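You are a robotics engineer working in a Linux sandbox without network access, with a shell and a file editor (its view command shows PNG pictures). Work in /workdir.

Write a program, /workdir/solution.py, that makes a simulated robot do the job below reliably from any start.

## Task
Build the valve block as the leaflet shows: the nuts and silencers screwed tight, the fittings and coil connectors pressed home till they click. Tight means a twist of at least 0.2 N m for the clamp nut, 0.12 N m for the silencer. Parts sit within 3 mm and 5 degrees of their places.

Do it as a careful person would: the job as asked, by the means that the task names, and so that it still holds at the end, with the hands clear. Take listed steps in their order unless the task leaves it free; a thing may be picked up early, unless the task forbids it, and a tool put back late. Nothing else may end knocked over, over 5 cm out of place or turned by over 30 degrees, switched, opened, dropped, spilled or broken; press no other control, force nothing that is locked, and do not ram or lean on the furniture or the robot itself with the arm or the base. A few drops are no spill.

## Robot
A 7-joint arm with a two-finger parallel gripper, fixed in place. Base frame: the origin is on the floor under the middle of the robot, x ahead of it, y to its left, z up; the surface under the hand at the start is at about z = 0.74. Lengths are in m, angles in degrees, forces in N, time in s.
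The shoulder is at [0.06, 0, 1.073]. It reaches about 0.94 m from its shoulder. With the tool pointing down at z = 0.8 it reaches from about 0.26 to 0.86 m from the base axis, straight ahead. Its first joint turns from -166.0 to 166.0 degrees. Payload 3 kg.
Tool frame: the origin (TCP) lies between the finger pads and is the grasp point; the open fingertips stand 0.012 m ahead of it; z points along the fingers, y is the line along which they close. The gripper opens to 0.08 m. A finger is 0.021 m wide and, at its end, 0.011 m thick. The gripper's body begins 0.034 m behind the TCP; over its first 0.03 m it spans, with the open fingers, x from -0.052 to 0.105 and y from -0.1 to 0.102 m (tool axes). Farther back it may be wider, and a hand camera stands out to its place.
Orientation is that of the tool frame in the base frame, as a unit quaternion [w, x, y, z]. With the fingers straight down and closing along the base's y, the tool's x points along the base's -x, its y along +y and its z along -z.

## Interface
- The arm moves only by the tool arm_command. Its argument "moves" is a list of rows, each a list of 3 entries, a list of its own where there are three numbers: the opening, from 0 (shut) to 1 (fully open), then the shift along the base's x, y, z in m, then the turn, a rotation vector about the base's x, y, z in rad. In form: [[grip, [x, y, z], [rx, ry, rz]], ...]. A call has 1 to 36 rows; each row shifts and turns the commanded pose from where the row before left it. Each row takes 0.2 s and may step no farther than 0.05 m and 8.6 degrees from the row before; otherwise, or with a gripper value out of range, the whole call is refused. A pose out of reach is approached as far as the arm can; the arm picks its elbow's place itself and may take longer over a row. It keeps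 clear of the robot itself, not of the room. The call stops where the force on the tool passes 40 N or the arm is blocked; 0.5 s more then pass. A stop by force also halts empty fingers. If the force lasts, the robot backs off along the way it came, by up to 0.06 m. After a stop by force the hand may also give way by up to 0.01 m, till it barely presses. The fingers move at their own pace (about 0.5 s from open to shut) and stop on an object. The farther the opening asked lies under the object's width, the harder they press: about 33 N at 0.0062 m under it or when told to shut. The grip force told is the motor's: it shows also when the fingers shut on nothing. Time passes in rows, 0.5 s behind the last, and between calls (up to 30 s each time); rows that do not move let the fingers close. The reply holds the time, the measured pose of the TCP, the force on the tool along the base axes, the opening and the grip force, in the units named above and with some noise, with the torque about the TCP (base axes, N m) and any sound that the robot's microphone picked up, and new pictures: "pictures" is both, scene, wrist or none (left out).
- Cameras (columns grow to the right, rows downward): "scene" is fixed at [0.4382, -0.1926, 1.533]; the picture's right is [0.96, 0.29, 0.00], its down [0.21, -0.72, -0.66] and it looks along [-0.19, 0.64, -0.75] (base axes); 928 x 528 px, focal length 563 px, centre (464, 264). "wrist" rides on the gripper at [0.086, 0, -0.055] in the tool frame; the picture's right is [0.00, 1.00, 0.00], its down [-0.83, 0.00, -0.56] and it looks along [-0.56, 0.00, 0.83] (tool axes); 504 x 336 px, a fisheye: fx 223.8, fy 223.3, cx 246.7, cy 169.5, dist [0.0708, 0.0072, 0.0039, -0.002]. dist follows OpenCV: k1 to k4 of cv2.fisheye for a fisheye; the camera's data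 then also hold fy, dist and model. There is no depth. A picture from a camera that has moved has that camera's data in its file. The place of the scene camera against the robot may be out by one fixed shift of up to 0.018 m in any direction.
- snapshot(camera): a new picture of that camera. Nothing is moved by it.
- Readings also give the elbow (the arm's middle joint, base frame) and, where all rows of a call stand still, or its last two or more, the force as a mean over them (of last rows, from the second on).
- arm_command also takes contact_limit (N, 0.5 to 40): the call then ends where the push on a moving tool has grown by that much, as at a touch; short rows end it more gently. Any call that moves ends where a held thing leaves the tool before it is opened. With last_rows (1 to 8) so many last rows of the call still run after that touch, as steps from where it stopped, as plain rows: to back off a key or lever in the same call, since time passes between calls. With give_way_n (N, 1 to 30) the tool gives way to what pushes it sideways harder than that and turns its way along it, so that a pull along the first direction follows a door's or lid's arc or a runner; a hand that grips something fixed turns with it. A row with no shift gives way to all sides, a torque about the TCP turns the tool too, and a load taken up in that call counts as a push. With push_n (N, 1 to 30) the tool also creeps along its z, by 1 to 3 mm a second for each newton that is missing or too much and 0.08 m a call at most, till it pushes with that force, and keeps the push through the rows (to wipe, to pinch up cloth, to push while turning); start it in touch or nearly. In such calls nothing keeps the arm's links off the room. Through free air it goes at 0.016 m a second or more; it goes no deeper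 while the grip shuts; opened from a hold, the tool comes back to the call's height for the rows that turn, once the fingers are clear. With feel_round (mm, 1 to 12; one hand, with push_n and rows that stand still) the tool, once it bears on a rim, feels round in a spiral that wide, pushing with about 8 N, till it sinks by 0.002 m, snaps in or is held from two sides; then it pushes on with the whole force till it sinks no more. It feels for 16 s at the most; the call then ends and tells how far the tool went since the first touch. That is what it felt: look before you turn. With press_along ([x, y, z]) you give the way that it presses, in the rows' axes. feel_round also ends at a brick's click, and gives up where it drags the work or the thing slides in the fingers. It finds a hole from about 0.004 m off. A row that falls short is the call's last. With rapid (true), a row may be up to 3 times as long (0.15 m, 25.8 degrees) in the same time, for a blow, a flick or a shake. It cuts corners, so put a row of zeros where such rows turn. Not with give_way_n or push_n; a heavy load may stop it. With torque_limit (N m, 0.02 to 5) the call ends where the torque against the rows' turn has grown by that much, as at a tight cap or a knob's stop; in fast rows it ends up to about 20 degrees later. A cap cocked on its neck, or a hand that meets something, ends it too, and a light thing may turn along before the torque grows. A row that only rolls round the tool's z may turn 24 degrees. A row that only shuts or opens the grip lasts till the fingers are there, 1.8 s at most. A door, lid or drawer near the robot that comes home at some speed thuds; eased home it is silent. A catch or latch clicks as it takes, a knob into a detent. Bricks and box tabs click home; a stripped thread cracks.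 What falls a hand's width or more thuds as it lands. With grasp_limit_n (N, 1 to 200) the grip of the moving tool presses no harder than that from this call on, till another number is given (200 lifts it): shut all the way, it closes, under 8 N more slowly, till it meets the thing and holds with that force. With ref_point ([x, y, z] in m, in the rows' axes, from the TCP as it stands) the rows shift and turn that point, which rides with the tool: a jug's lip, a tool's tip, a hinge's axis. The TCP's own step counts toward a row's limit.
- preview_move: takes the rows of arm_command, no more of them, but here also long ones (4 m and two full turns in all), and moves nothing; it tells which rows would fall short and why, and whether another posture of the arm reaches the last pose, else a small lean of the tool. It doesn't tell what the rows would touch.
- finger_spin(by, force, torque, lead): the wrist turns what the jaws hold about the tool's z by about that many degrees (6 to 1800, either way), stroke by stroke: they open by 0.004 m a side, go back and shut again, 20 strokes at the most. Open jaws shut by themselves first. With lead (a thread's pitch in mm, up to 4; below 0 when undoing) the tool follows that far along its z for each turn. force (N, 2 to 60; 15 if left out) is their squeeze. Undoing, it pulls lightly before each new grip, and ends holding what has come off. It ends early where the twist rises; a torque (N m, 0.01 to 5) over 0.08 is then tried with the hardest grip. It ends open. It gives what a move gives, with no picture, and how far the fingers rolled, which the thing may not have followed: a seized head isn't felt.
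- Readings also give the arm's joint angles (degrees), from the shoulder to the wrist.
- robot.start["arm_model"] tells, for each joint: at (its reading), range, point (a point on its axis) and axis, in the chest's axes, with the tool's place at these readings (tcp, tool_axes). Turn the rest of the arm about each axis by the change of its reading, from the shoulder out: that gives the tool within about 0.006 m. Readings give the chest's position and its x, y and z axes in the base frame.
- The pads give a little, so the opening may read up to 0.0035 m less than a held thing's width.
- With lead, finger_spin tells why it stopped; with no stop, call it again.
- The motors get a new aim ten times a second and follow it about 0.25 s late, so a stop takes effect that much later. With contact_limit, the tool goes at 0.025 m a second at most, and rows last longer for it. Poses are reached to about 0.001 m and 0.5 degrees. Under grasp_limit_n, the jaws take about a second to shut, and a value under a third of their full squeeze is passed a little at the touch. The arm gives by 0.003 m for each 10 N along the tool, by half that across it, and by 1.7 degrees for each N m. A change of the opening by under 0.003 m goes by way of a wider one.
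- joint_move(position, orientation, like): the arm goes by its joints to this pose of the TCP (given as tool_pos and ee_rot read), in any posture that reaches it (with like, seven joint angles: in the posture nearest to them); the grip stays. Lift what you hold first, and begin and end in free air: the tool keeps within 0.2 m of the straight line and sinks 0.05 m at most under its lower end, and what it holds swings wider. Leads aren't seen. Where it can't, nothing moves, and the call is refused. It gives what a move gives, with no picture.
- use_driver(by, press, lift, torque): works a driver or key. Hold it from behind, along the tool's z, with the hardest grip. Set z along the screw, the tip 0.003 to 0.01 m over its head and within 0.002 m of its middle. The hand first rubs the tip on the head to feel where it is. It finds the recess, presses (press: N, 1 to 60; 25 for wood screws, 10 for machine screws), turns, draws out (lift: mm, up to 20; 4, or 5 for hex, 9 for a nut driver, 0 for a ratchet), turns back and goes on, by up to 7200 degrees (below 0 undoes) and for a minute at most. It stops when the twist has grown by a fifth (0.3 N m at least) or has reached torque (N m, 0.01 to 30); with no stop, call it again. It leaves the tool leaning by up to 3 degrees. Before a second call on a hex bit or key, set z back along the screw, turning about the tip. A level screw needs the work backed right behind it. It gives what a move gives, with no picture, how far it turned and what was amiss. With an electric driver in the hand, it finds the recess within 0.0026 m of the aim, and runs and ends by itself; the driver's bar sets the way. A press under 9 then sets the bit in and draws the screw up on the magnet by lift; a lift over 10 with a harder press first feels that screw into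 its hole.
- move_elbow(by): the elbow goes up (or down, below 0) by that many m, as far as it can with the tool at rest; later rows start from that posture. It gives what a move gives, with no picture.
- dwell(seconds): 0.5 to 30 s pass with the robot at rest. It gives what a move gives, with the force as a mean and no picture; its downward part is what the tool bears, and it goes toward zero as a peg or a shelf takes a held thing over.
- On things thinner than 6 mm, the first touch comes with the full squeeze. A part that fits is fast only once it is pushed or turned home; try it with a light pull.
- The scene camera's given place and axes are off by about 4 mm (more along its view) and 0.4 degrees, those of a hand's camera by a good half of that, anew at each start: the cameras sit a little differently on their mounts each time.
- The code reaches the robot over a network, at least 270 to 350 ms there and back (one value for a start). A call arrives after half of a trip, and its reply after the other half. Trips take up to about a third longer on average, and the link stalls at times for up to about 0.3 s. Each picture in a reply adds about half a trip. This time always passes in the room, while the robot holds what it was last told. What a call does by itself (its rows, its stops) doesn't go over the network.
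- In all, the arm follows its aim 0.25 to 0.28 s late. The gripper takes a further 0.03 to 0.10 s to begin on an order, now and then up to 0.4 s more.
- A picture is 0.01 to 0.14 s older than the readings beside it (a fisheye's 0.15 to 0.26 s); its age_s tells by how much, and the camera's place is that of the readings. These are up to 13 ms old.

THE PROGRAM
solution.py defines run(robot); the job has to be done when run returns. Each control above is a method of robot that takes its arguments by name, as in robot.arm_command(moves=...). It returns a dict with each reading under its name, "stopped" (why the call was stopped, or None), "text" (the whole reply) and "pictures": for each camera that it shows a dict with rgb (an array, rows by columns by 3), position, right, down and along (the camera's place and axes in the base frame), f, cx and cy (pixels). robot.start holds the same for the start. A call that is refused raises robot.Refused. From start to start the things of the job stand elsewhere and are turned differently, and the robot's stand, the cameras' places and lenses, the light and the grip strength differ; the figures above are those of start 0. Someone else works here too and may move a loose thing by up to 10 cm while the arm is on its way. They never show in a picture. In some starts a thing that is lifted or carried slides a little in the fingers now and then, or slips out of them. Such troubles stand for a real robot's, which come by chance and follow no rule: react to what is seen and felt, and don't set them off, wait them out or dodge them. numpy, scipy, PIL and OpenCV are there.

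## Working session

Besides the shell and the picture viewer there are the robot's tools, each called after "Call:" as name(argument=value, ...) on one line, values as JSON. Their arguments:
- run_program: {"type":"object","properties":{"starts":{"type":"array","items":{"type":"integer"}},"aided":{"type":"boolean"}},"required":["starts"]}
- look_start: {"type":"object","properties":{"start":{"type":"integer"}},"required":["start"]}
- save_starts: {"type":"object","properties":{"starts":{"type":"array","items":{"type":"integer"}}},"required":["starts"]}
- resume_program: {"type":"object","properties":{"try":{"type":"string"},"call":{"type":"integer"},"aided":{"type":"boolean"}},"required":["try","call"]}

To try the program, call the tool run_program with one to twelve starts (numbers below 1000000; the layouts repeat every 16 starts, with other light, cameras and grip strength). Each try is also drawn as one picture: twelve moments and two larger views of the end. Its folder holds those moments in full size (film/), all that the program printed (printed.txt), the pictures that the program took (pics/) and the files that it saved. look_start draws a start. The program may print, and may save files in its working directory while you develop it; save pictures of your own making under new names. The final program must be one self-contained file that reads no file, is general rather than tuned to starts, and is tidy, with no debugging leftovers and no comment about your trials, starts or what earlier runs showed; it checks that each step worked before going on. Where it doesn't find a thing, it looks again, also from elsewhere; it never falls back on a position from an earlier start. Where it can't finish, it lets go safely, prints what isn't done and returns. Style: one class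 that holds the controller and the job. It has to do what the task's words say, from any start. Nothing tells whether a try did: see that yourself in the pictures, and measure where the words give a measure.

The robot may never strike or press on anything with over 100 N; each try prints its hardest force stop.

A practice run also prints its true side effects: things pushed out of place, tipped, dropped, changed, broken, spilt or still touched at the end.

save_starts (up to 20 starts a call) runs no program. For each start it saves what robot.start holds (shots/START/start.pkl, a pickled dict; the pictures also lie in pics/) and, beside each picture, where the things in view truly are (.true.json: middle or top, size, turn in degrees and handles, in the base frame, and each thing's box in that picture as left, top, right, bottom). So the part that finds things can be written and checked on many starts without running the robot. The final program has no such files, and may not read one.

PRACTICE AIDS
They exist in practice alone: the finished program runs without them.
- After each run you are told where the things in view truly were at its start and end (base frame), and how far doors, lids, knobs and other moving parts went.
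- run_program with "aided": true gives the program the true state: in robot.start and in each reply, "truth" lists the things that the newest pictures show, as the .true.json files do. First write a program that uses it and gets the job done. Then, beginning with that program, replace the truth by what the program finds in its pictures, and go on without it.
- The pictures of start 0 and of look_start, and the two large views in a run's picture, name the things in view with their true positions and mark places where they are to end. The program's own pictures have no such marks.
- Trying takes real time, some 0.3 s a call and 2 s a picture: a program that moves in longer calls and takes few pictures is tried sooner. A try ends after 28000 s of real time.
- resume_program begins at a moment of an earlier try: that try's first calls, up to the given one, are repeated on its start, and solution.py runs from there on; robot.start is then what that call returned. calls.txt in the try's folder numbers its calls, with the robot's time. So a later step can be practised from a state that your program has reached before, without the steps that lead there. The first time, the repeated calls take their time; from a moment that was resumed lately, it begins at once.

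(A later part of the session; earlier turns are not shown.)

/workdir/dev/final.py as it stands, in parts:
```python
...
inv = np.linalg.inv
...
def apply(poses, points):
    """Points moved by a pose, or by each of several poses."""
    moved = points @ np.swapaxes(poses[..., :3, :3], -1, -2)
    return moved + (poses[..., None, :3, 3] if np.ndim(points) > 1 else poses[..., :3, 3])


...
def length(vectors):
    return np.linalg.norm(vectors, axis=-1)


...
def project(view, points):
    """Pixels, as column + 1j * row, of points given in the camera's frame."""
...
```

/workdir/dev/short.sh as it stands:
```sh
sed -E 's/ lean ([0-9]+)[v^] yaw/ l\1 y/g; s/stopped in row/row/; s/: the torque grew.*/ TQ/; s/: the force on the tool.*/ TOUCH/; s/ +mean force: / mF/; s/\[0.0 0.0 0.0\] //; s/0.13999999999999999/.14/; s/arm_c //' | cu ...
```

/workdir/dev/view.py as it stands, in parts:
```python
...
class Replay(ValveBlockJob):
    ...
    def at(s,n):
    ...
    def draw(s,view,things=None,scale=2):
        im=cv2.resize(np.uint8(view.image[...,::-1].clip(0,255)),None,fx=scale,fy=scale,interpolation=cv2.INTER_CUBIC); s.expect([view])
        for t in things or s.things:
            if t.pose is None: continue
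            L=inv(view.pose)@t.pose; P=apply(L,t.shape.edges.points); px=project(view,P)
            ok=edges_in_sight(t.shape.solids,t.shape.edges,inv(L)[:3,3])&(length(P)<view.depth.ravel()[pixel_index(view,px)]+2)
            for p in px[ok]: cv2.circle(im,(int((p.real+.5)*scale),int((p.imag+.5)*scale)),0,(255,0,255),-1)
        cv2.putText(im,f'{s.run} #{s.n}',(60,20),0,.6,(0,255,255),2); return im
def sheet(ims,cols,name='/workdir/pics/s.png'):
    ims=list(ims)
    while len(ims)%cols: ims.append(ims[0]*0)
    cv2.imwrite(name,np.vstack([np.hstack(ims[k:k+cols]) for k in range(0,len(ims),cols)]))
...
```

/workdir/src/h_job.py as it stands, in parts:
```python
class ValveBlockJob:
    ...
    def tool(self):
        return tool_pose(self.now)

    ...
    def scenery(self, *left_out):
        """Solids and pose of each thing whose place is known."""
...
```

```bash
cd /workdir/runs/023_start179; n=$(grep -n "fell short" log.txt | head -1 | cut -d: -f1); m=$(grep -n "does not go in" log.txt | head -1 | cut -d: -f1);  sed -n "$((n-42)),$((m))p" log.txt | grep -v "identify q\|^ *>refit\|^ *<refit\| look$\|^    [a-z ]* \[.*\] lean.*\[.*\]$" | sh ../../dev/short.sh 170 | head -120
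```

```text
     settle q0.60 seen1.14 moved [0.4 -0.0 -0.0] [-0.0 0.0 -0.8]
  #236 496s 2x [0.4 -0.0 -6.0] r0 g30  -> [225.6 357.4 54.1] l50 y -59.3 F[0.5 0.8 1.1] Tz0.00 w30.1 g0  
  #237 498s 5x [0.0 0.0 -24.0] r0 g30 conta=4.0 -> [225.6 357.2 30.8] l50 y -59.5 F[-0.4 -1.5 2.2] Tz0.08 w30.1 g0  
  #238 500s 1x r0 g0  -> [225.8 356.6 29.9] l50 y -59.4 F[0.9 -0.9 -0.5] Tz-0.01 w12.4 g25 mF[0.12, -0.21, 0.06]
  #239 501s 3x [0.0 0.0 12.0] r0 g0 conta=10 -> [225.6 356.9 42.4] l50 y -59.4 F[-0.3 0.2 0.1] Tz-0.02 w12.4 g25  
   grasp [-18.0 -0.0 25.1] [0.766 -0.000 -0.643]
 >insert
  #240 504s 5x [0.0 0.0 107.9] r0 g0  -> [225.7 357.0 148.4] l50 y -59.3 F[-0.6 0.5 -1.0] Tz-0.01 w12.4 g25  
  #241 508s joint   -> [57.9 -40.5 150.3] l50 y -59.8 F[-0.8 0.4 -1.0] Tz-0.01 w12.4 g26  
  #242 509s 2x [0.0 0.0 -25.1] r0 g0  -> [58.0 -41.3 124.1] l50 y -59.8 F[-0.3 -0.3 0.1] Tz-0.01 w12.4 g25  
     settle q0.54 seen1.13 moved [-0.4 -0.2 -0.2] [0.2 0.0 -0.1]
     settle q0.55 seen1.21 moved [-0.3 0.6 0.3] [1.9 -0.3 0.3]
    grasp [-18.4 -0.3 25.0] [0.764 0.002 -0.646]
  #244 513s 7x [0.8 0.6 -49.7] r0 g0  -> [58.1 -40.4 74.2] l50 y -59.8 F[0.1 0.7 -0.6] Tz0.03 w12.6 g25  
     settle q0.50 seen1.19 moved [-0.3 0.2 -1.1] [0.6 -0.0 -0.4]
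     settle q0.54 seen1.53 moved [-2.5 -10.4 -2.5] [-19.1 4.8 -0.5]
    grasp [-18.7 -0.3 25.9] [0.760 0.002 -0.650]
  >press_home 
   #246 516s 4x [0.2 -0.3 -10.1] r0 g0 conta=4 -> [57.8 -40.9 65.8] l50 y -60.0 F[0.0 0.1 0.0] Tz0.00 w12.6 g25 STOP row 4 TOUCH
   #247 518s 6x r0 g0 push_=10 -> [58.0 -41.0 64.6] l49 y -60.1 F[-2.9 0.1 10.0] Tz-0.10 w12.6 g25 mF[-1.91, -0.06, 8.04]
   #248 535s 6x r0 g0 push_=10 feel_=3 -> [59.9 -53.7 60.0] l51 y -63.3 F[2.7 -0.1 7.5] Tz-0.05 w12.6 g25 mF[-1.18, -1.37, 7.79] | the tool went since the first touch: [-
   #249 537s 6x r0 g0 push_=10 -> [59.5 -54.4 59.8] l51 y -63.1 F[-0.2 -0.2 11.3] Tz0.01 w12.6 g25 mF[1.59, -0.31, 9.67]
  <press_home False cpu 0.0
  #250 538s 2x [0.0 0.0 3.4] r0 g0  -> [58.2 -54.9 60.4] l51 y -63.2 F[-0.1 -0.2 0.5] Tz0.00 w12.6 g25  
  #251 540s 5x [0.0 0.0 16.3] r0 g0 conta=10 -> [58.6 -54.2 76.8] l51 y -63.2 F[0.1 0.3 1.2] Tz-0.01 w12.6 g24  
     settle q0.51 seen1.20 moved [-0.0 -0.2 0.1] [0.4 -0.3 -0.3]
     settle q0.49 seen1.53 moved [-3.3 -9.4 0.3] [-17.0 6.0 1.5]
    grasp [-18.0 0.0 24.9] [0.761 -0.003 -0.649]
  >press_home 
   #253 544s 5x [-0.4 0.2 -12.2] r0 g0 conta=4 -> [58.4 -55.5 64.3] l51 y -63.1 F[-0.1 0.0 0.0] Tz0.02 w12.6 g25  
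   MISHAP the arm fell short
<move  plan fitting cost 30.4 seats True w14/30 at [227.5 356.4 30.1] l50 y -56.8 cpu 17.3
#254 545s 4x [0.0 0.0 20.0] r0 g0  -> [58.8 -55.2 83.8] l51 y -63.1 F[0.7 0.5 0.0] Tz0.01 w12.6 g24  
#255 548s 6x [0.0 0.0 130.7] r0 g0  -> [57.9 -55.2 216.3] l51 y -63.1 F[-0.8 0.6 -0.2] Tz0.00 w12.6 g25  
#256 552s joint   -> [-26.0 -11.7 215.0] l0 y 77.2 F[-0.5 -0.2 0.0] Tz0.01 w12.6 g25  
#258 554s joint   -> [-154.9 -19.0 214.5] l0 y -269.8 F[-0.3 0.2 -0.3] Tz-0.01 w12.6 g25  
#260 558s joint   -> [-126.5 123.2 214.8] l0 y -233.0 F[0.2 -0.1 0.0] Tz-0.03 w12.6 g25  
#262 561s joint   -> [191.2 137.2 215.4] l0 y 65.5 F[0.1 0.0 0.4] Tz0.01 w12.6 g25  
#264 564s joint   -> [189.6 -6.4 215.4] l0 y 79.0 F[0.5 0.0 0.6] Tz-0.02 w12.6 g25  
>survey 
    settle q0.83 seen3.14 moved [-0.2 0.0 -0.0] [0.0 -0.0 -0.0]
<survey   cpu 16.4
>insert
 #266 586s joint   -> [57.6 -40.4 215.3] l49 y -59.6 F[-0.6 -0.4 -0.3] Tz0.02 w12.6 g24  
 #267 588s 6x [0.0 0.0 -90.2] r0 g0  -> [58.2 -39.8 125.2] l49 y -60.1 F[-1.0 -0.1 -0.1] Tz0.00 w12.6 g25  
    settle q0.43 seen1.14 moved [-1.0 -0.0 -0.5] [-0.2 0.1 -0.0]
    settle q0.42 seen1.51 moved [-5.0 -16.3 7.1] [-32.4 8.3 -0.3]
   grasp [-18.5 -1.0 25.2] [0.769 0.001 -0.640]
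 #269 592s 7x [0.7 -0.3 -49.5] r1 g0  -> [59.2 -39.7 75.8] l50 y -60.1 F[-1.2 -0.3 -0.3] Tz0.00 w12.6 g25  
    settle q0.45 seen1.24 moved [0.3 0.4 -1.0] [1.3 -0.3 -0.1]
    settle q0.52 seen1.53 moved [2.4 5.5 -10.6] [11.4 -4.9 0.9]
   grasp [-18.4 0.1 26.1] [0.750 0.000 -0.661]
 >press_home 
  #271 595s 4x [-0.9 0.3 -10.3] r2 g0 conta=4 -> [57.6 -40.3 66.6] l49 y -59.9 F[0.0 -1.2 0.1] Tz0.03 w12.6 g25 STOP row 4 TOUCH
  #272 597s 6x r0 g0 push_=10 -> [58.0 -40.8 64.4] l48 y -60.0 F[-0.4 0.1 8.4] Tz-0.03 w12.6 g25 mF[-0.95, 0.16, 7.28]
  #273 614s 6x r0 g0 push_=10 feel_=3 -> [58.4 -45.8 60.0] l50 y -66.0 F[1.1 2.1 7.0] Tz-0.01 w12.6 g25 mF[-1.26, -0.61, 7.77] | the tool went since the first touch: [-0.
  #274 616s 6x r0 g0 push_=10 -> [58.5 -46.5 59.8] l50 y -65.0 F[0.5 0.0 9.3] Tz0.00 w12.6 g26 mF[0.71, 1.46, 9.51]
 <press_home False cpu 0.0
 #275 618s 2x [0.0 0.0 2.8] r0 g0  -> [58.8 -46.9 59.9] l50 y -64.9 F[0.5 1.9 4.2] Tz0.00 w12.6 g26  
 #276 620s 5x [0.0 0.0 16.3] r0 g0 conta=10 -> [58.4 -48.6 75.3] l50 y -65.1 F[0.1 0.4 -0.4] Tz-0.04 w12.6 g25  
    settle q0.22 seen1.23 moved [0.1 0.4 -0.8] [1.4 -0.4 0.1]
    settle q0.23 seen1.58 moved [2.0 7.0 -8.4] [13.5 -4.3 -1.6]
   grasp [-18.4 -0.0 25.9] [0.750 0.002 -0.661]
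 >press_home 
  #278 623s 4x [0.3 0.1 -11.1] r0 g0 conta=4 -> [58.7 -48.5 64.6] l50 y -65.0 F[0.1 -0.5 -0.4] Tz0.02 w12.6 g25  
  #279 625s 8x [0.0 0.0 -15.0] r0 g0 conta=4 -> [58.9 -47.8 59.9] l50 y -65.1 F[0.2 0.0 0.4] Tz-0.01 w12.6 g25 STOP row 5 TOUCH
  #280 627s 6x r0 g0 push_=10 -> [58.7 -47.3 59.6] l50 y -65.0 F[-2.1 -0.8 12.2] Tz0.00 w12.6 g25 mF[-0.97, -0.77, 9.07]
  #281 644s 6x r0 g0 push_=10 feel_=3 -> [52.0 -43.8 55.1] l50 y -69.0 F[-4.7 1.3 9.2] Tz-0.03 w12.6 g25 mF[-0.1, -0.45, 7.91] | the tool went since the first touch: [-0.
  #282 646s 6x r0 g0 push_=10 -> [53.5 -43.4 54.9] l50 y -69.1 F[0.3 1.0 9.1] Tz-0.01 w12.6 g25 mF[-1.35, 0.96, 9.03]
  #283 648s 6x r0 g0 push_=18.0 -> [54.0 -43.1 54.5] l50 y -69.1 F[-2.7 0.1 17.9] Tz-0.11 w12.6 g25 mF[-2.01, -0.05, 16.81]
  >holds_fast
   #284 650s dwell  secon=1 -> [54.5 -43.2 54.5] l50 y -69.2 F[-1.7 0.8 18.2] Tz-0.09 w12.6 g25 mF[-2.59, 0.18, 17.01]
   #285 652s 8x [0.0 0.0 7.3] r0 g0  -> [54.4 -44.5 55.7] l50 y -69.2 F[-0.4 0.3 0.5] Tz0.01 w12.6 g26  
   #286 654s dwell  secon=1 -> [54.4 -44.3 55.9] l50 y -69.1 F[-0.2 -0.1 -1.4] Tz0.02 w12.6 g25 mF[-0.1, 0.11, -0.42]
   #287 657s 8x [0.0 0.0 -7.3] r0 g0  -> [54.4 -43.7 54.5] l50 y -69.2 F[-2.4 -0.8 16.8] Tz-0.09 w12.6 g26  
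  <holds_fast False cpu 0.0
 <press_home False cpu 0.0
 #288 658s 3x [0.0 0.0 5.0] r0 g0  -> [54.6 -43.5 54.8] l50 y -69.3 F[-1.0 0.2 3.1] Tz-0.04 w12.6 g25  
 #289 660s 6x [0.0 0.0 21.8] r0 g0 conta=10 -> [54.3 -44.6 74.5] l50 y -69.1 F[-0.2 -1.0 0.5] Tz-0.04 w12.6 g24  
    settle q0.83 seen1.20 moved [0.9 2.3 -1.1] [1.5 -0.4 0.6]
    settle q0.84 seen1.31 moved [-1.9 -2.4 -8.0] [-6.0 4.6 -0.4]
   grasp [-26.1 -0.7 28.0] [0.841 0.032 -0.540]
 >press_home 
  #291 663s 2x [-1.2 -2.0 -4.9] r9 g0 conta=4 -> [55.8 -45.9 70.2] l59 y -69.1 F[-0.7 0.7 -0.7] Tz0.02 w12.6 g25  
  #292 666s 8x [0.0 0.0 -15.0] r0 g0 conta=4 -> [55.6 -46.0 55.3] l59 y -69.1 F[-1.2 0.8 -0.1] Tz0.02 w12.6 g25  
  #293 668s 6x r0 g0 push_=10 -> [55.5 -45.4 54.0] l59 y -69.2 F[-1.4 -0.5 9.4] Tz-0.02 w12.6 g25 mF[-1.09, -1.17, 8.78]
  #294 670s 6x r0 g0 push_=18.0 -> [55.3 -44.8 52.8] l59 y -69.1 F[-2.2 -0.1 18.1] Tz0.01 w12.6 g25 mF[-1.37, -1.71, 16.64]
  >holds_fast
   #295 672s dwell  secon=1 -> [55.5 -44.8 52.8] l59 y -69.1 F[-1.5 -1.2 18.2] Tz0.00 w12.6 g25 mF[-1.83, -0.93, 17.68]
   #296 674s 8x [0.0 0.0 7.3] r0 g0  -> [55.4 -46.2 54.1] l58 y -69.1 F[-0.2 1.1 -0.9] Tz-0.02 w12.6 g25  
   #297 676s dwell  secon=1 -> [55.4 -46.1 54.2] l58 y -69.1 F[-0.1 -0.3 -0.3] Tz0.03 w12.6 g26 mF[0.05, 0.2, -0.17]
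   #298 679s 8x [0.0 0.0 -7.3] r0 g0  -> [55.3 -45.6 52.9] l59 y -69.0 F[-0.5 0.0 14.6] Tz0.00 w12.6 g25  
  <holds_fast False cpu 0.0
 <press_home False cpu 0.0
 #299 680s 3x [0.0 0.0 4.4] r0 g0  -> [55.5 -46.1 53.2] l59 y -69.1 F[-0.5 0.8 3.6] Tz0.00 w12.6 g25  
 #300 683s 8x [0.0 0.0 30.3] r0 g0 conta=10 -> [55.5 -45.6 82.2] l58 y -69.0 F[0.0 0.7 0.8] Tz0.00 w12.6 g25  
 >park
  >choose_place
  <choose_place release [218.3 73.4 7.8] l10 y -90.0 spare 0 end [218.3 72.8 6.5] l0 y -90.0 cpu 2.2
  #301 686s 2x [0.0 0.0 33.0] r0 g0  -> [55.9 -47.1 115.3] l58 y -69.0 F[-0.7 0.2 0.3] Tz-0.02 w12.6 g25  
  #302 691s joint   -> [218.7 76.6 114.6] l47 y 90.0 F[0.4 0.3 0.5] Tz-0.01 w12.6 g25  
  #303 693s 3x [0.0 0.0 -44.0] r0 g0  -> [217.6 76.4 70.8] l47 y 89.9 F[-0.5 0.1 -0.4] Tz0.01 w12.6 g25  
     settle q0.84 seen1.34 moved [0.1 -0.6 -0.0] [-0.0 0.0 -0.1]
     settle q0.84 seen1.35 moved [-0.7 -0.6 -0.5] [0.2 -0.5 0.0]
     settle q0.80 seen1.57 moved [6.5 6.2 7.6] [15.3 -15.6 -1.0]
    grasp [-25.8 -0.6 29.0] [0.845 0.036 -0.533]
  #305 695s 3x [1.2 0.1 -12.5] r1 g0 conta=3 -> [218.5 76.7 58.7] l48 y 89.9 F[-0.3 0.0 0.4] Tz-0.02 w12.6 g25  
  #306 698s 10x [0.0 0.0 -15.0] r0 g0 conta=2 -> [219.9 77.3 43.7] l48 y 89.9 F[0.2 0.6 -0.2] Tz0.02 w12.6 g25  
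  >let_go
   #307 700s 1x r0 g21  -> [220.1 77.4 42.6] l48 y 89.9 F[0.0 0.4 -0.3] Tz0.02 w20.7 g0 mF[0.01, 0.11, 0.25]
   #308 702s 5x [0.0 0.0 25.0] r0 g21  -> [219.9 76.8 68.1] l48 y 89.9 F[0.1 0.9 0.6] Tz0.01 w20.7 g0  
 MISHAP the fitting does not go in
```

```bash
cd /workdir/dev; export OMP_NUM_THREADS=1; cat > v7.py <<'E'
from view import *
# zoomed views of the held part: python3 v7.py RUN n...
j=Replay(sys.argv[1]); ims=[]
for n in map(int,sys.argv[2:]):
    v=j.at(max(k for k in j.looks if k<=n)); j.scenery(); p=j.held or min((t for t in j.things if t.pose is not None and t.kind),key=lambda t:length(t.pose[:3,3]-j.tool[:3,3]))
    c=project(v,apply(inv(v.pose)@p.pose,p.shape.middle)); r=int(70 if p.shape.radius<40 else 160); sc=280/r
    for th in ([j.leaflet],[p,j.manifold,j.holder]):
        im=j.draw(v,th,sc); x,y=int(c.real*sc),int(c.imag*sc); im=cv2.copyMakeBorder(im,280,280,280,280,0)[y+70:y+490,x+70:x+490].copy(); cv2.putText(im,f'#{j.n}',(5,20),0,.6,(0,255,255),2); ims.append(im)
sheet(ims,4)
E
python3 v7.py 023_start179 235 243 245 290
```

```text
(no output)
```

View /workdir/pics/s.png

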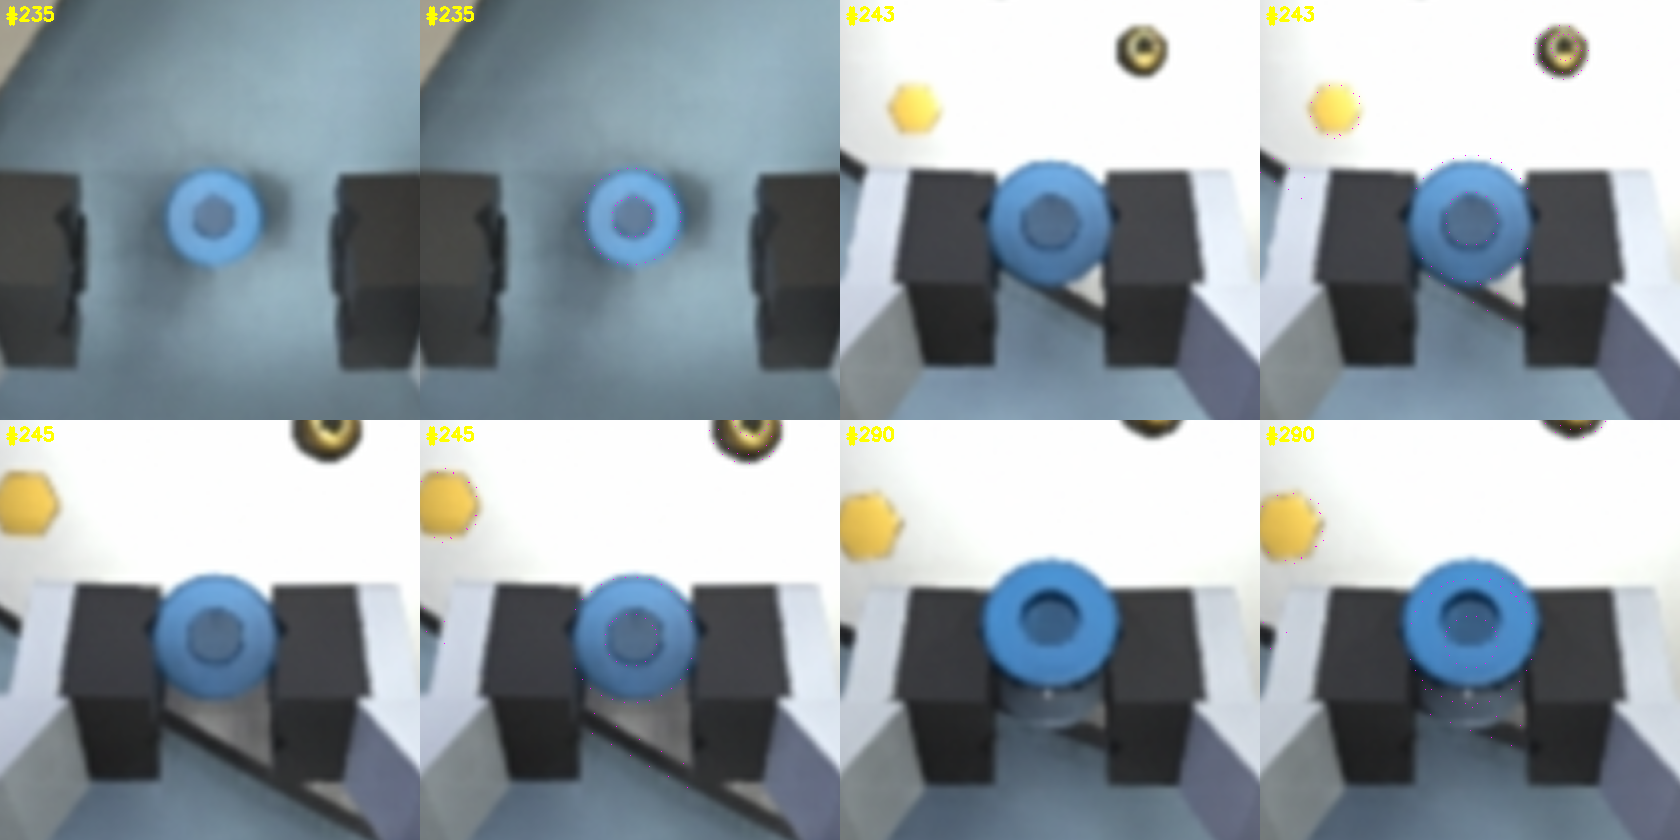

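```bash
cd /workdir; wc -l src/*; cat src/f_arm.py
```

```text
  151 src/a_geometry.py
  149 src/b_models.py
   40 src/c_vision0.py
   88 src/d_vision1.py
  215 src/e_vision2.py
  187 src/f_arm.py
  153 src/g_plan.py
  712 src/h_job.py
 1695 total


# The arm

def tool_pose(reading):
    pose = shift(*np.multiply(reading['tool_pos'], 1000) - TABLE_HEIGHT * Z)
    pose[:3, :3] = Rotation.from_quat(np.roll(reading['ee_rot'], -1)).as_matrix()
    return pose


def make_arm(start):
    """The arm's joints at the start, their useful ranges, and points that enclose its wrist and its column."""
    model = start['arm_model']
    pivots = (np.array(model['point']) + start['chest position']) * 1000 - TABLE_HEIGHT * Z
    axes, limits = unit(np.array(model['axis'])), np.array(model['range'])
    limits[3] += 26, 3  # the elbow is straight well before one limit, and works close to the other
    balls = pivots[5], pivots[5] + 75 * axes[5], pivots[6] - 90 * axes[6], pivots[6] - 150 * axes[6]
    return Record(rest=np.array(model['at']), limits=limits, pivots=pivots, axes=axes, tool=tool_pose(start),
                  wrist=np.concatenate([middle + 58 * SIGHTS for middle in balls]),
                  column=[rod('unknown', 115, 0, pivots[0, 2] + 70, *pivots[0, :2])])


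def links(arm, joints):
    """How each link has moved since the start, for each set of joint angles."""
    turns = (joints - arm.rest)[..., None] * arm.axes
    moves = motion(np.concatenate([0 * turns, turns], -1))
    moves[..., :3, 3] = arm.pivots - np.einsum('njab,jb->nja', moves[..., :3, :3], arm.pivots)
    for joint in range(1, 7):
        moves[:, joint] = moves[:, joint - 1] @ moves[:, joint]
    return moves


def solve(arm, tools, joints, kept=None):
    """Joint angles near the given ones for the tool poses, and which are reached; one joint may be kept as it is."""
    joints, busy = joints + np.zeros((len(tools), 7)), np.ones(len(tools), bool)
    lowest, highest = np.r_[arm.limits[:6] + (5.5, -5.5), [(-np.inf, np.inf)]].T
    ease = np.where(np.arange(7) == kept, 0, (1, 1, 0.25, 1, 1, 1, 1))
    for _ in range(20):
        angles = joints[busy]
        moves = links(arm, angles)
        reached = moves[:, 6] @ arm.tool
        miss = np.c_[(tools[busy] - reached)[:, :3, 3], 300 * np.radians(spin(reached, tools[busy]))]
        axes = (moves[..., :3, :3] @ arm.axes[..., None])[..., 0]
        levers = reached[:, None, :3, 3] - (moves @ shift(*arm.pivots.T))[..., :3, 3]
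        effects = ease[:, None] * np.concatenate([np.cross(axes, levers), 300 * axes], 2)
        for _ in range(2):
            step = np.linalg.solve(effects @ effects.swapaxes(1, 2) + 50 * np.eye(7), effects @ miss[..., None])
            effects *= np.where(step < 0, (angles > lowest)[..., None], (angles < highest)[..., None])
        step = ease * step[..., 0] / np.maximum(1, abs(step).max(1) / 0.5)
        joints[busy] = (angles + np.degrees(step)).clip(lowest, highest)
        busy[busy] = length(miss) > 1
        if not busy.any():
            break
    return joints, ~busy


def strain(arm, joints):
    """A cost that grows toward the joints' limits."""
    margins = np.minimum(joints - arm.limits[:, 0], arm.limits[:, 1] - joints)
    costs = 3 * ((1 - margins / 25).clip(0) ** 2).sum(1) + (joints[:, 4] / 70) ** 2
    return np.where(margins.min(1) > 5, costs + abs(joints[:, 6] - arm.limits[6].mean()) / 300, np.inf)


# Keeping clear

CELL = 1.5
MAX_LEAN = 52
POSTURES = (  # joint angles to start from, the joint that is kept, and a cost
    ((0, 25, 0, 120, 0, 45, 0), 2, 0),
    ((0, 25, 0, 120, 0, -15, 0), 2, 1),
    ((-30, 25, 30, 120, 0, 25, 0), 2, 2.5),
    ((30, 25, -30, 120, 0, 25, 0), 2, 2.5),
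    ((-65, -30, 85, 165, 70, 30, -45), 4, 3))
MARGINS = 1.5, 3, 4.5, 7.5, 12
ROOM_COSTS = np.array([np.inf, 12, 4, 1.5, 0.5, 0])


def make_ground(table, obstacles):
    """Height map round the table, grown by each margin, and how much bare table there is round each cell."""
    border = round(150 / CELL)
    frame = shift(table.width / 2 + border * CELL, border * CELL) @ inv(table.pose)
    heights = np.zeros((round(table.depth / CELL) + 2 * border, round(table.width / CELL) + 2 * border), np.float32)
    for solids, pose in obstacles:
        local = frame @ pose
        for body in solids:
            corners = apply(local, body.corners)[:, 1::-1] / CELL
            low, high = np.int32([corners.min(0), corners.max(0) + 2]).clip(0, heights.shape)
            window = slice(low[0], high[0]), slice(low[1], high[1])
            rows, columns = np.mgrid[window]
            eyes = apply(inv(local), np.dstack([columns * CELL, rows * CELL, np.full(rows.shape, 1000)]))
            heights[window] = np.maximum(heights[window], 1000 - entry(body, eyes, -local[None, 2:3, :3]))
    layers = []
    for margin in MARGINS:
        disc = np.uint8(np.hypot(*np.mgrid[-8:9, -8:9]) < margin / CELL + 0.5)
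        layers.append(cv2.dilate(heights + (heights > 0) * np.float32(max(0.6 * margin - 1.5, 0)), disc) + 1.5)
    bare = np.pad(np.uint8(heights == 0)[border:-border, border:-border], border)
    return Record(frame=frame, size=heights.shape, layers=np.reshape(layers, (len(MARGINS), -1)),
                  space=CELL * cv2.distanceTransform(bare, cv2.DIST_L2, 5).ravel())


def cells(ground, poses, points):
    """Map cells and heights of points that are carried to each of the poses."""
    local = np.float32(ground.frame @ poses)
    across, along, height = np.moveaxis(local[..., :3, :3] @ np.float32(points.T) + local[..., :3, 3:], -2, 0)
    rows, columns = np.int32(along / CELL + 0.5), np.int32(across / CELL + 0.5)
    return rows.clip(0, ground.size[0] - 1) * ground.size[1] + columns.clip(0, ground.size[1] - 1), height


def room(ground, poses, points):
    """For each pose, how many of the margins all the points keep."""
    index, height = cells(ground, poses, points)
    near = np.nonzero(height < ground.layers[-1].take(index))
    kept = np.full(len(poses), len(MARGINS))
    np.minimum.at(kept, near[0], (height[near] > ground.layers[:, index[near]]).sum(0))
    return kept


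@lru_cache(64)
def hand_points(narrow, wide):
    """Points on the hand as its fingers go from one opening to another."""
    solids = hand_solids(narrow)[:4] + hand_solids(wide)[:4] + hand_solids(wide)[5:]
    return np.float32(np.r_[edge_points(solids[:8], 3).points, face_points(solids[:8], 1000).points,
                            edge_points(solids[8:], 6).points, face_points(solids[8:], 2000).points])


def lean_costs(downness, limit):
    lean = np.degrees(np.arccos(downness.clip(-1, 1)))
    return np.where(lean < limit, (lean / 20) ** 2 + 0.6 * (lean > 7), np.inf)


def raised(poses, height):
    return shift(z=(height - poses[..., 2, 3]).clip(0)) @ poses


def postures(arm, ground, tools):
    """The best joint angles for each tool pose, which is to be reached from above, and their costs."""
    wrist = tools[:, :3, 3] - 200 * tools[:, :3, 2] - arm.pivots[0]
    bearing = np.degrees(np.arctan2(wrist[:, 1], wrist[:, 0]))
    yaw = np.degrees(np.arctan2(-tools[:, 0, 1] - tools[:, 1, 0], tools[:, 1, 1] - tools[:, 0, 0]))
    headings = np.c_[bearing, np.zeros((len(tools), 5)), bearing - yaw]
    best, costs, middle = np.zeros((len(tools), 7)), np.full(len(tools), np.inf), arm.limits[6].mean()
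    for guess, kept, penalty in POSTURES:
        rows = np.flatnonzero((costs > penalty + 1) & (length(wrist) < (810 if kept == 2 else 360)))
        if len(rows):
            low, reached = solve(arm, tools[rows], headings[rows] + guess, kept)
            low[:, 6] = (low[:, 6] - middle + 180) % 360 - 180 + middle
            high, also_reached = solve(arm, raised(tools[rows], 140), low)
            cost = penalty + sum(strain(arm, joints) + ROOM_COSTS[room(ground, links(arm, joints)[:, 5], arm.wrist)]
                                 for joints in (low, high)) / 2
            better = reached & also_reached & (abs(high - low)[:, 3:].max(1) < 50) & (cost < costs[rows])
            best[rows[better]], costs[rows[better]] = low[better], cost[better]
    return best, costs


def rate(arm, ground, tools, hands, extras=0.0, lean=MAX_LEAN, cap=np.inf):
    """Costs of the likeliest tool poses, a row of them for each hand.

    They are infinite where the hand touches something, is out of reach or would cost more than the cap.
    """
    costs = lean_costs(-tools[..., 2, 2], lean) + extras
    for row, poses, points in zip(costs, tools, hands):
        uphill = np.float32(poses[row < cap, 2])
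        row[row < cap] += np.where((uphill[:, :3] @ points.T).min(1) + uphill[:, 3] > 1.5, 0, np.inf)
        row[np.argsort(row)[80:]] = np.inf
        row[row < cap] += ROOM_COSTS[room(ground, poses[row < cap], points)]
    costs[costs < cap] += postures(arm, ground, tools[costs < cap])[1]
    return np.where(costs < cap, costs, np.inf)


def plan_route(arm, ground, ends, end_joints, lowest, points, hub):
    """Low tool poses and their joint angles, by which the arm can swing from above one end to above the other."""
    heights = [lowest] + [height for height in (60, 80, 100, 115, 130, 150, 180, 220, 280) if height > lowest]
    detours = (), ((0, 0.35),), ((1, 0.35),), ((0, 0.35), (1, 0.35)), ((0, 0.9), (1, 0.9))
    ways = sorted(product(heights, detours), key=lambda way: way[0] + 45 * len(way[1]))
    for wanted, (height, detour) in product((max(room(ground, raised(ends, 500), points).min(), 1), 1), ways):
        stops = (0, 0), *detour, (1, 0)
        tools = np.array([shift(*pull * (hub - ends[end, :3, 3])[:2]) @ ends[end] for end, pull in stops])
        tools = raised(tools, height)
        joints, reached = solve(arm, tools, end_joints[[end for end, _ in stops]])
        if reached[1:].all() and strain(arm, joints[1:]).max() < np.inf:
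            moves = links(arm, np.concatenate([np.linspace(one, other, 3 + int(abs(other - one).sum() / 2))
                                               for one, other in zip(joints, joints[1:])]))
            path = shift(z=-10) @ moves[:, 6] @ arm.tool
            if (path[:, 2, 3].min() > height - 50 and room(ground, moves[:, 5], arm.wrist).min() > 0
                    and room(ground, path, points).min() >= wanted):
                return tools, joints
    raise RuntimeError('no clear way for the hand')
```

```bash
cd /workdir; cat src/g_plan.py
```

```text
# Grasps

RELEASE_GAP = 7
STEP = 8  # the turn between two readings of the twist
PATIENCE = 28  # for work without headway, in moves; a mishap counts as four


def handling(holds, symmetry, entry, push, rest=0, lean=33, steady=True, clicks=False, thread=None):
    """How a kind of part is grasped and seated.

    Each hold is the axis along which the fingers close, a width, the middle of the contact and a cost. The
    part looks the same after a turn by its symmetry. The hand may come askew to flat sides, which then turn
    square between the fingers. The part meets its seat at the entry height and, pushed, sinks to its rest.
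    """
    holds = [(*middle, *90 * np.cross(Y, axis), width, cost) for axis, width, middle, cost in holds]
    pad_spots = (0, 7, 0), (0, 3, 1), (0, 9.5, 2), (5, 7, 2), (-5, 7, 2), (5, 9.5, 3), (-5, 9.5, 3)
    gaps = [(16, 0, 0), (9, 0, 2.5), (5, 0, 7)] + [(16, skew, 18) for skew in (-20, 20) if symmetry > 15]
    table = np.array([(*hold, flip, tilt, *spot, *gap) for hold, flip, tilt, spot, gap
                      in product(holds, (0, 180), range(-180, 180, 10), pad_spots, gaps)])
    width, cost, flip, tilt, aside, ahead, off_middle, gap, skew, awkward = table.T[6:]
    contacts, pads = motion(table[:, :6]) @ down(0, 0, 0, flip, tilt), shift(-aside, 0, -ahead)
    return Record(grasps=contacts @ pads, approaches=contacts @ turn(X, skew) @ pads, square=skew == 0,
                  widths=width, openings=width + gap, costs=cost + off_middle + awkward,
                  twins=turn(Z, np.arange(0, 360, symmetry)), entry=entry, push=push, rest=rest, lean=lean,
                  steady=steady, clicks=clicks, thread=thread)


def make_handlings():
    """A thread has the degrees it runs, the tool's height over the seat, the twist needed and the twist aimed at."""
    block = [(Y, 56, (0, 0, 15), 0.5), (Z, 26.2, (0, -12, 13), 4), (X, 22, (0, 0, 20), 4)]
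    block += [(X, 22, (0, y, 16), 1 + abs(y) / 8) for y in (-12, 0, 12)]
    valve = handling(block + [(Y, 20.9, (0, 17.3, 33.5), 0), (X, 20.8, (0, 17.3, 33.5), 2)], 360, 8, 12)
    bar = [(Y, 16, (x, 0, 7), abs(x) / 12) for x in (0, 9, 16, 23, -16, 35, -35, 50, -50)]
    bar += [(Y, 16, (x, 0, 8.5), 4) for x in (0, 16, -16)] + [(Z, 9.7, (x, 0, 5), abs(x) / 12) for x in (0, 30, -30)]
    silencer = [(Y, 24.4, (0, 0, 19), 0), (Y, 18.6, (0, 0, 34), 6), (Z, 46.5, (0, 0, 23), 9)]
    fitting = [(Y, 14, (0, 0, 19.5), 0), (Y, 14, (0, 0, 24), 1), (Z, 32, (0, 0, 16), 9)]
    return {
        'silencer': handling(silencer, 15, 7, 4, 3, MAX_LEAN, steady=False,
                             thread=Record(run=1060, height=29, needed=0.12, aim=0.17)),
        'fitting': handling(fitting, 15, 9, 10, 0, MAX_LEAN, steady=False, clicks=True),
        'red valve': valve, 'green valve': valve, 'blue valve': valve,
        'blanking block': handling(block, 180, 8, 12),
        'clamp bar': handling(bar, 180, 23, 10, lean=12),
        'nut': handling([(Y, 26.8, (0, 0, 8), 0), (Z, 16, (0, 0, 8), 9)], 15, 14, 4, 6, MAX_LEAN,
                        thread=Record(run=2100, height=18, needed=0.2, aim=0.29)),
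        'connector': handling([(Y, 21.6, (0, 0, 12), 0), (Z, 26, (0, 0, 13), 9)], 90, 7, 10, clicks=True),
    }


def is_tight(thread, twists):
    """Whether the twist has twice passed its aim, or is as much as the fingers can give before they slip."""
    return (sum(twist > thread.aim for twist in twists) > 1
            or len(twists) > (12 if max(twists, default=0) > 1.2 * thread.needed else 40))


def make_seats():
    """The places on the manifold, with the leaflet's steps that fill them."""
    steps = ([('silencer', *port, 24) for port in SILENCER_PORTS],
             [('fitting', *port, 22) for port in FITTING_PORTS],
             [(name, x, 16, BLOCK_TOP) for name, x in STATIONS.items()],
             [('clamp bar', 0, 10, 57.5)],
             [('nut', *stud, 67.5) for stud in STUDS],
             [('connector', x, 33.3, BLOCK_TOP + 40) for name, x in STATIONS.items() if 'valve' in name])
    return [Record(name=name, place=shift(*place), step=number, part=None, done=False, turned=0.0, twist=None)
            for number, step in enumerate(steps, 2) for name, *place in step]


def fits_in_hand(part, index):
    """Whether a grasp leaves the part touched by the pads alone."""
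    kind = part.kind
    points = hand_points(round(kind.widths[index] + 4), round(kind.openings[index]))
    points = apply(kind.grasps[index], points[length(points) < 130])
    return all((points @ body.planes[:, :3].T + body.planes[:, 3]).max(1).min() > 1.2 for body in part.shape.solids)


def releasing_hand(width):
    return hand_points(round(width), round(width + RELEASE_GAP))


def least_lean(grasps, poses, limit, extras=0.0):
    """For each grasp, the least that its lean costs with the part at any of the poses."""
    ways, index = np.unique(grasps[:, :3, 2].round(4), axis=0, return_inverse=True)
    return (lean_costs(-ways @ poses[:, 2, :3].T, limit) + extras).min(1, initial=np.inf)[index.ravel()]


def plan_move(arm, ground, part, pose, goals=None, extras=0.0, lean=MAX_LEAN, cap=np.inf):
    """The cheapest grasp that works where a part lies and, if there are goals, at one of them."""
    kind, starts = part.kind, pose @ part.kind.twins
    ahead = np.zeros(len(kind.costs)) if goals is None else least_lean(kind.grasps, goals, lean, extras)
    bounds = kind.costs + least_lean(kind.approaches, starts, MAX_LEAN) + ahead
    best, order = Record(part=part, cost=np.inf), np.argsort(bounds)
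    for batch in np.split(order, range(24, len(order), 24)):
        batch = batch[bounds[batch] < cap - 0.7]
        if not len(batch):
            break
        hands = [hand_points(round(kind.widths[index]), round(kind.openings[index])) for index in batch]
        tools = starts @ kind.approaches[batch, None]
        repeats = sum((length(tools[..., :3, 3] - failed[:3, 3]) < 8) & (abs(tools[..., :3, 1] @ failed[:3, 1]) > 0.9)
                      for failed in part.failures)
        picks = rate(arm, ground, tools, hands, kind.costs[batch, None] + 8 * repeats, cap=cap)
        costs = np.where(picks.min(1) + ahead[batch] < cap, picks.min(1), np.inf)
        fit = [row for row in np.flatnonzero(costs < cap) if fits_in_hand(part, batch[row])]
        if fit and goals is not None:
            costs[fit] = rate(arm, ground, goals @ kind.grasps[batch[fit], None],
                              map(releasing_hand, kind.widths[batch[fit]]), costs[fit, None] + extras, lean, cap).min(1)
        if fit and costs[fit].min() < cap:
            row = fit[costs[fit].argmin()]
            index, cap = batch[row], costs[row]
            best = Record(part=part, cost=cap, start=starts[picks[row].argmin()], square=kind.square[index],
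                          approach=kind.approaches[index], grasp=kind.grasps[index],
                          width=kind.widths[index], opening=kind.openings[index])
    return best


def set_on(height, poses, corners):
    """Poses moved up or down till the lowest of some corners is at a height."""
    return shift(z=height - apply(poses, corners)[..., 2].min(-1)) @ poses


def table_places(arm, ground, table, part):
    """Open places for each way a part can rest and head, with costs that favour it upright.

    Each is a pose at which the part is let go, perhaps tipped a little, and the pose into which it falls.
    """
    across, along = np.meshgrid(np.linspace(-0.4, 0.4, 21) * table.width, np.arange(40, 0.7 * table.depth, 25))
    spots = (table.pose @ shift(across.T, along.T)).reshape(3, -1, 4, 4)
    awkward = ((length(spots[..., :2, 3] - arm.pivots[0, :2]) - 520) / 120) ** 2
    corners, outline = part.shape.corners, part.shape.edges.points[::len(part.shape.edges.points) // 40]
    for rest, yaw in product(part.shape.rests[0 if part.kind.steady else 1:], range(0, 360, 30)):
        ends = spots @ turn(Z, yaw) @ rest
        space = ground.space[cells(ground, ends, outline)[0]].min(-1)
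        crowding = np.where(space > 10, 250 / (space + 1), np.inf) + awkward
        best = range(3), crowding.argmin(1)
        width, depth, height = np.ptp(apply(rest, corners), axis=0)
        tips = [(X, 0)] + [(axis, tip) for axis, base in ((X, depth), (Y, width)) for tip in (-30, -20, 20, 30)
                           if base < 60 and abs(tip) < 0.8 * np.degrees(np.arctan2(base, height))]
        for axis, tip in tips:
            releases = set_on(0, spots[best] @ turn(Z, yaw) @ turn(axis, tip) @ rest, corners)
            yield from zip(releases, ends[best], crowding[best] + 25 * (1 - rest[2, 2]) + abs(tip) / 4)


def holder_places(ground, holder, part):
    """The like for a part that has no foot to stand on, with its stub in a free hole of the holder."""
    shoulder = np.concatenate([body.corners for body in part.shape.solids[1:]])
    for hole in HOLDER_HOLES:
        frames = holder.pose @ shift(*hole) @ turn(Z, np.arange(0, 360, 30))
        ends = set_on(HOLDER_TOP, frames, shoulder)
        if room(ground, shift(z=14) @ ends[:1], part.shape.edges.points)[0] > 2:
            for tip in range(-20, 21, 10):
                releases = set_on(HOLDER_TOP, frames @ turn(Y, tip) @ shift(z=-3.7), shoulder)
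                yield from zip(releases, ends, [5 + abs(tip) / 4] * len(ends))
```

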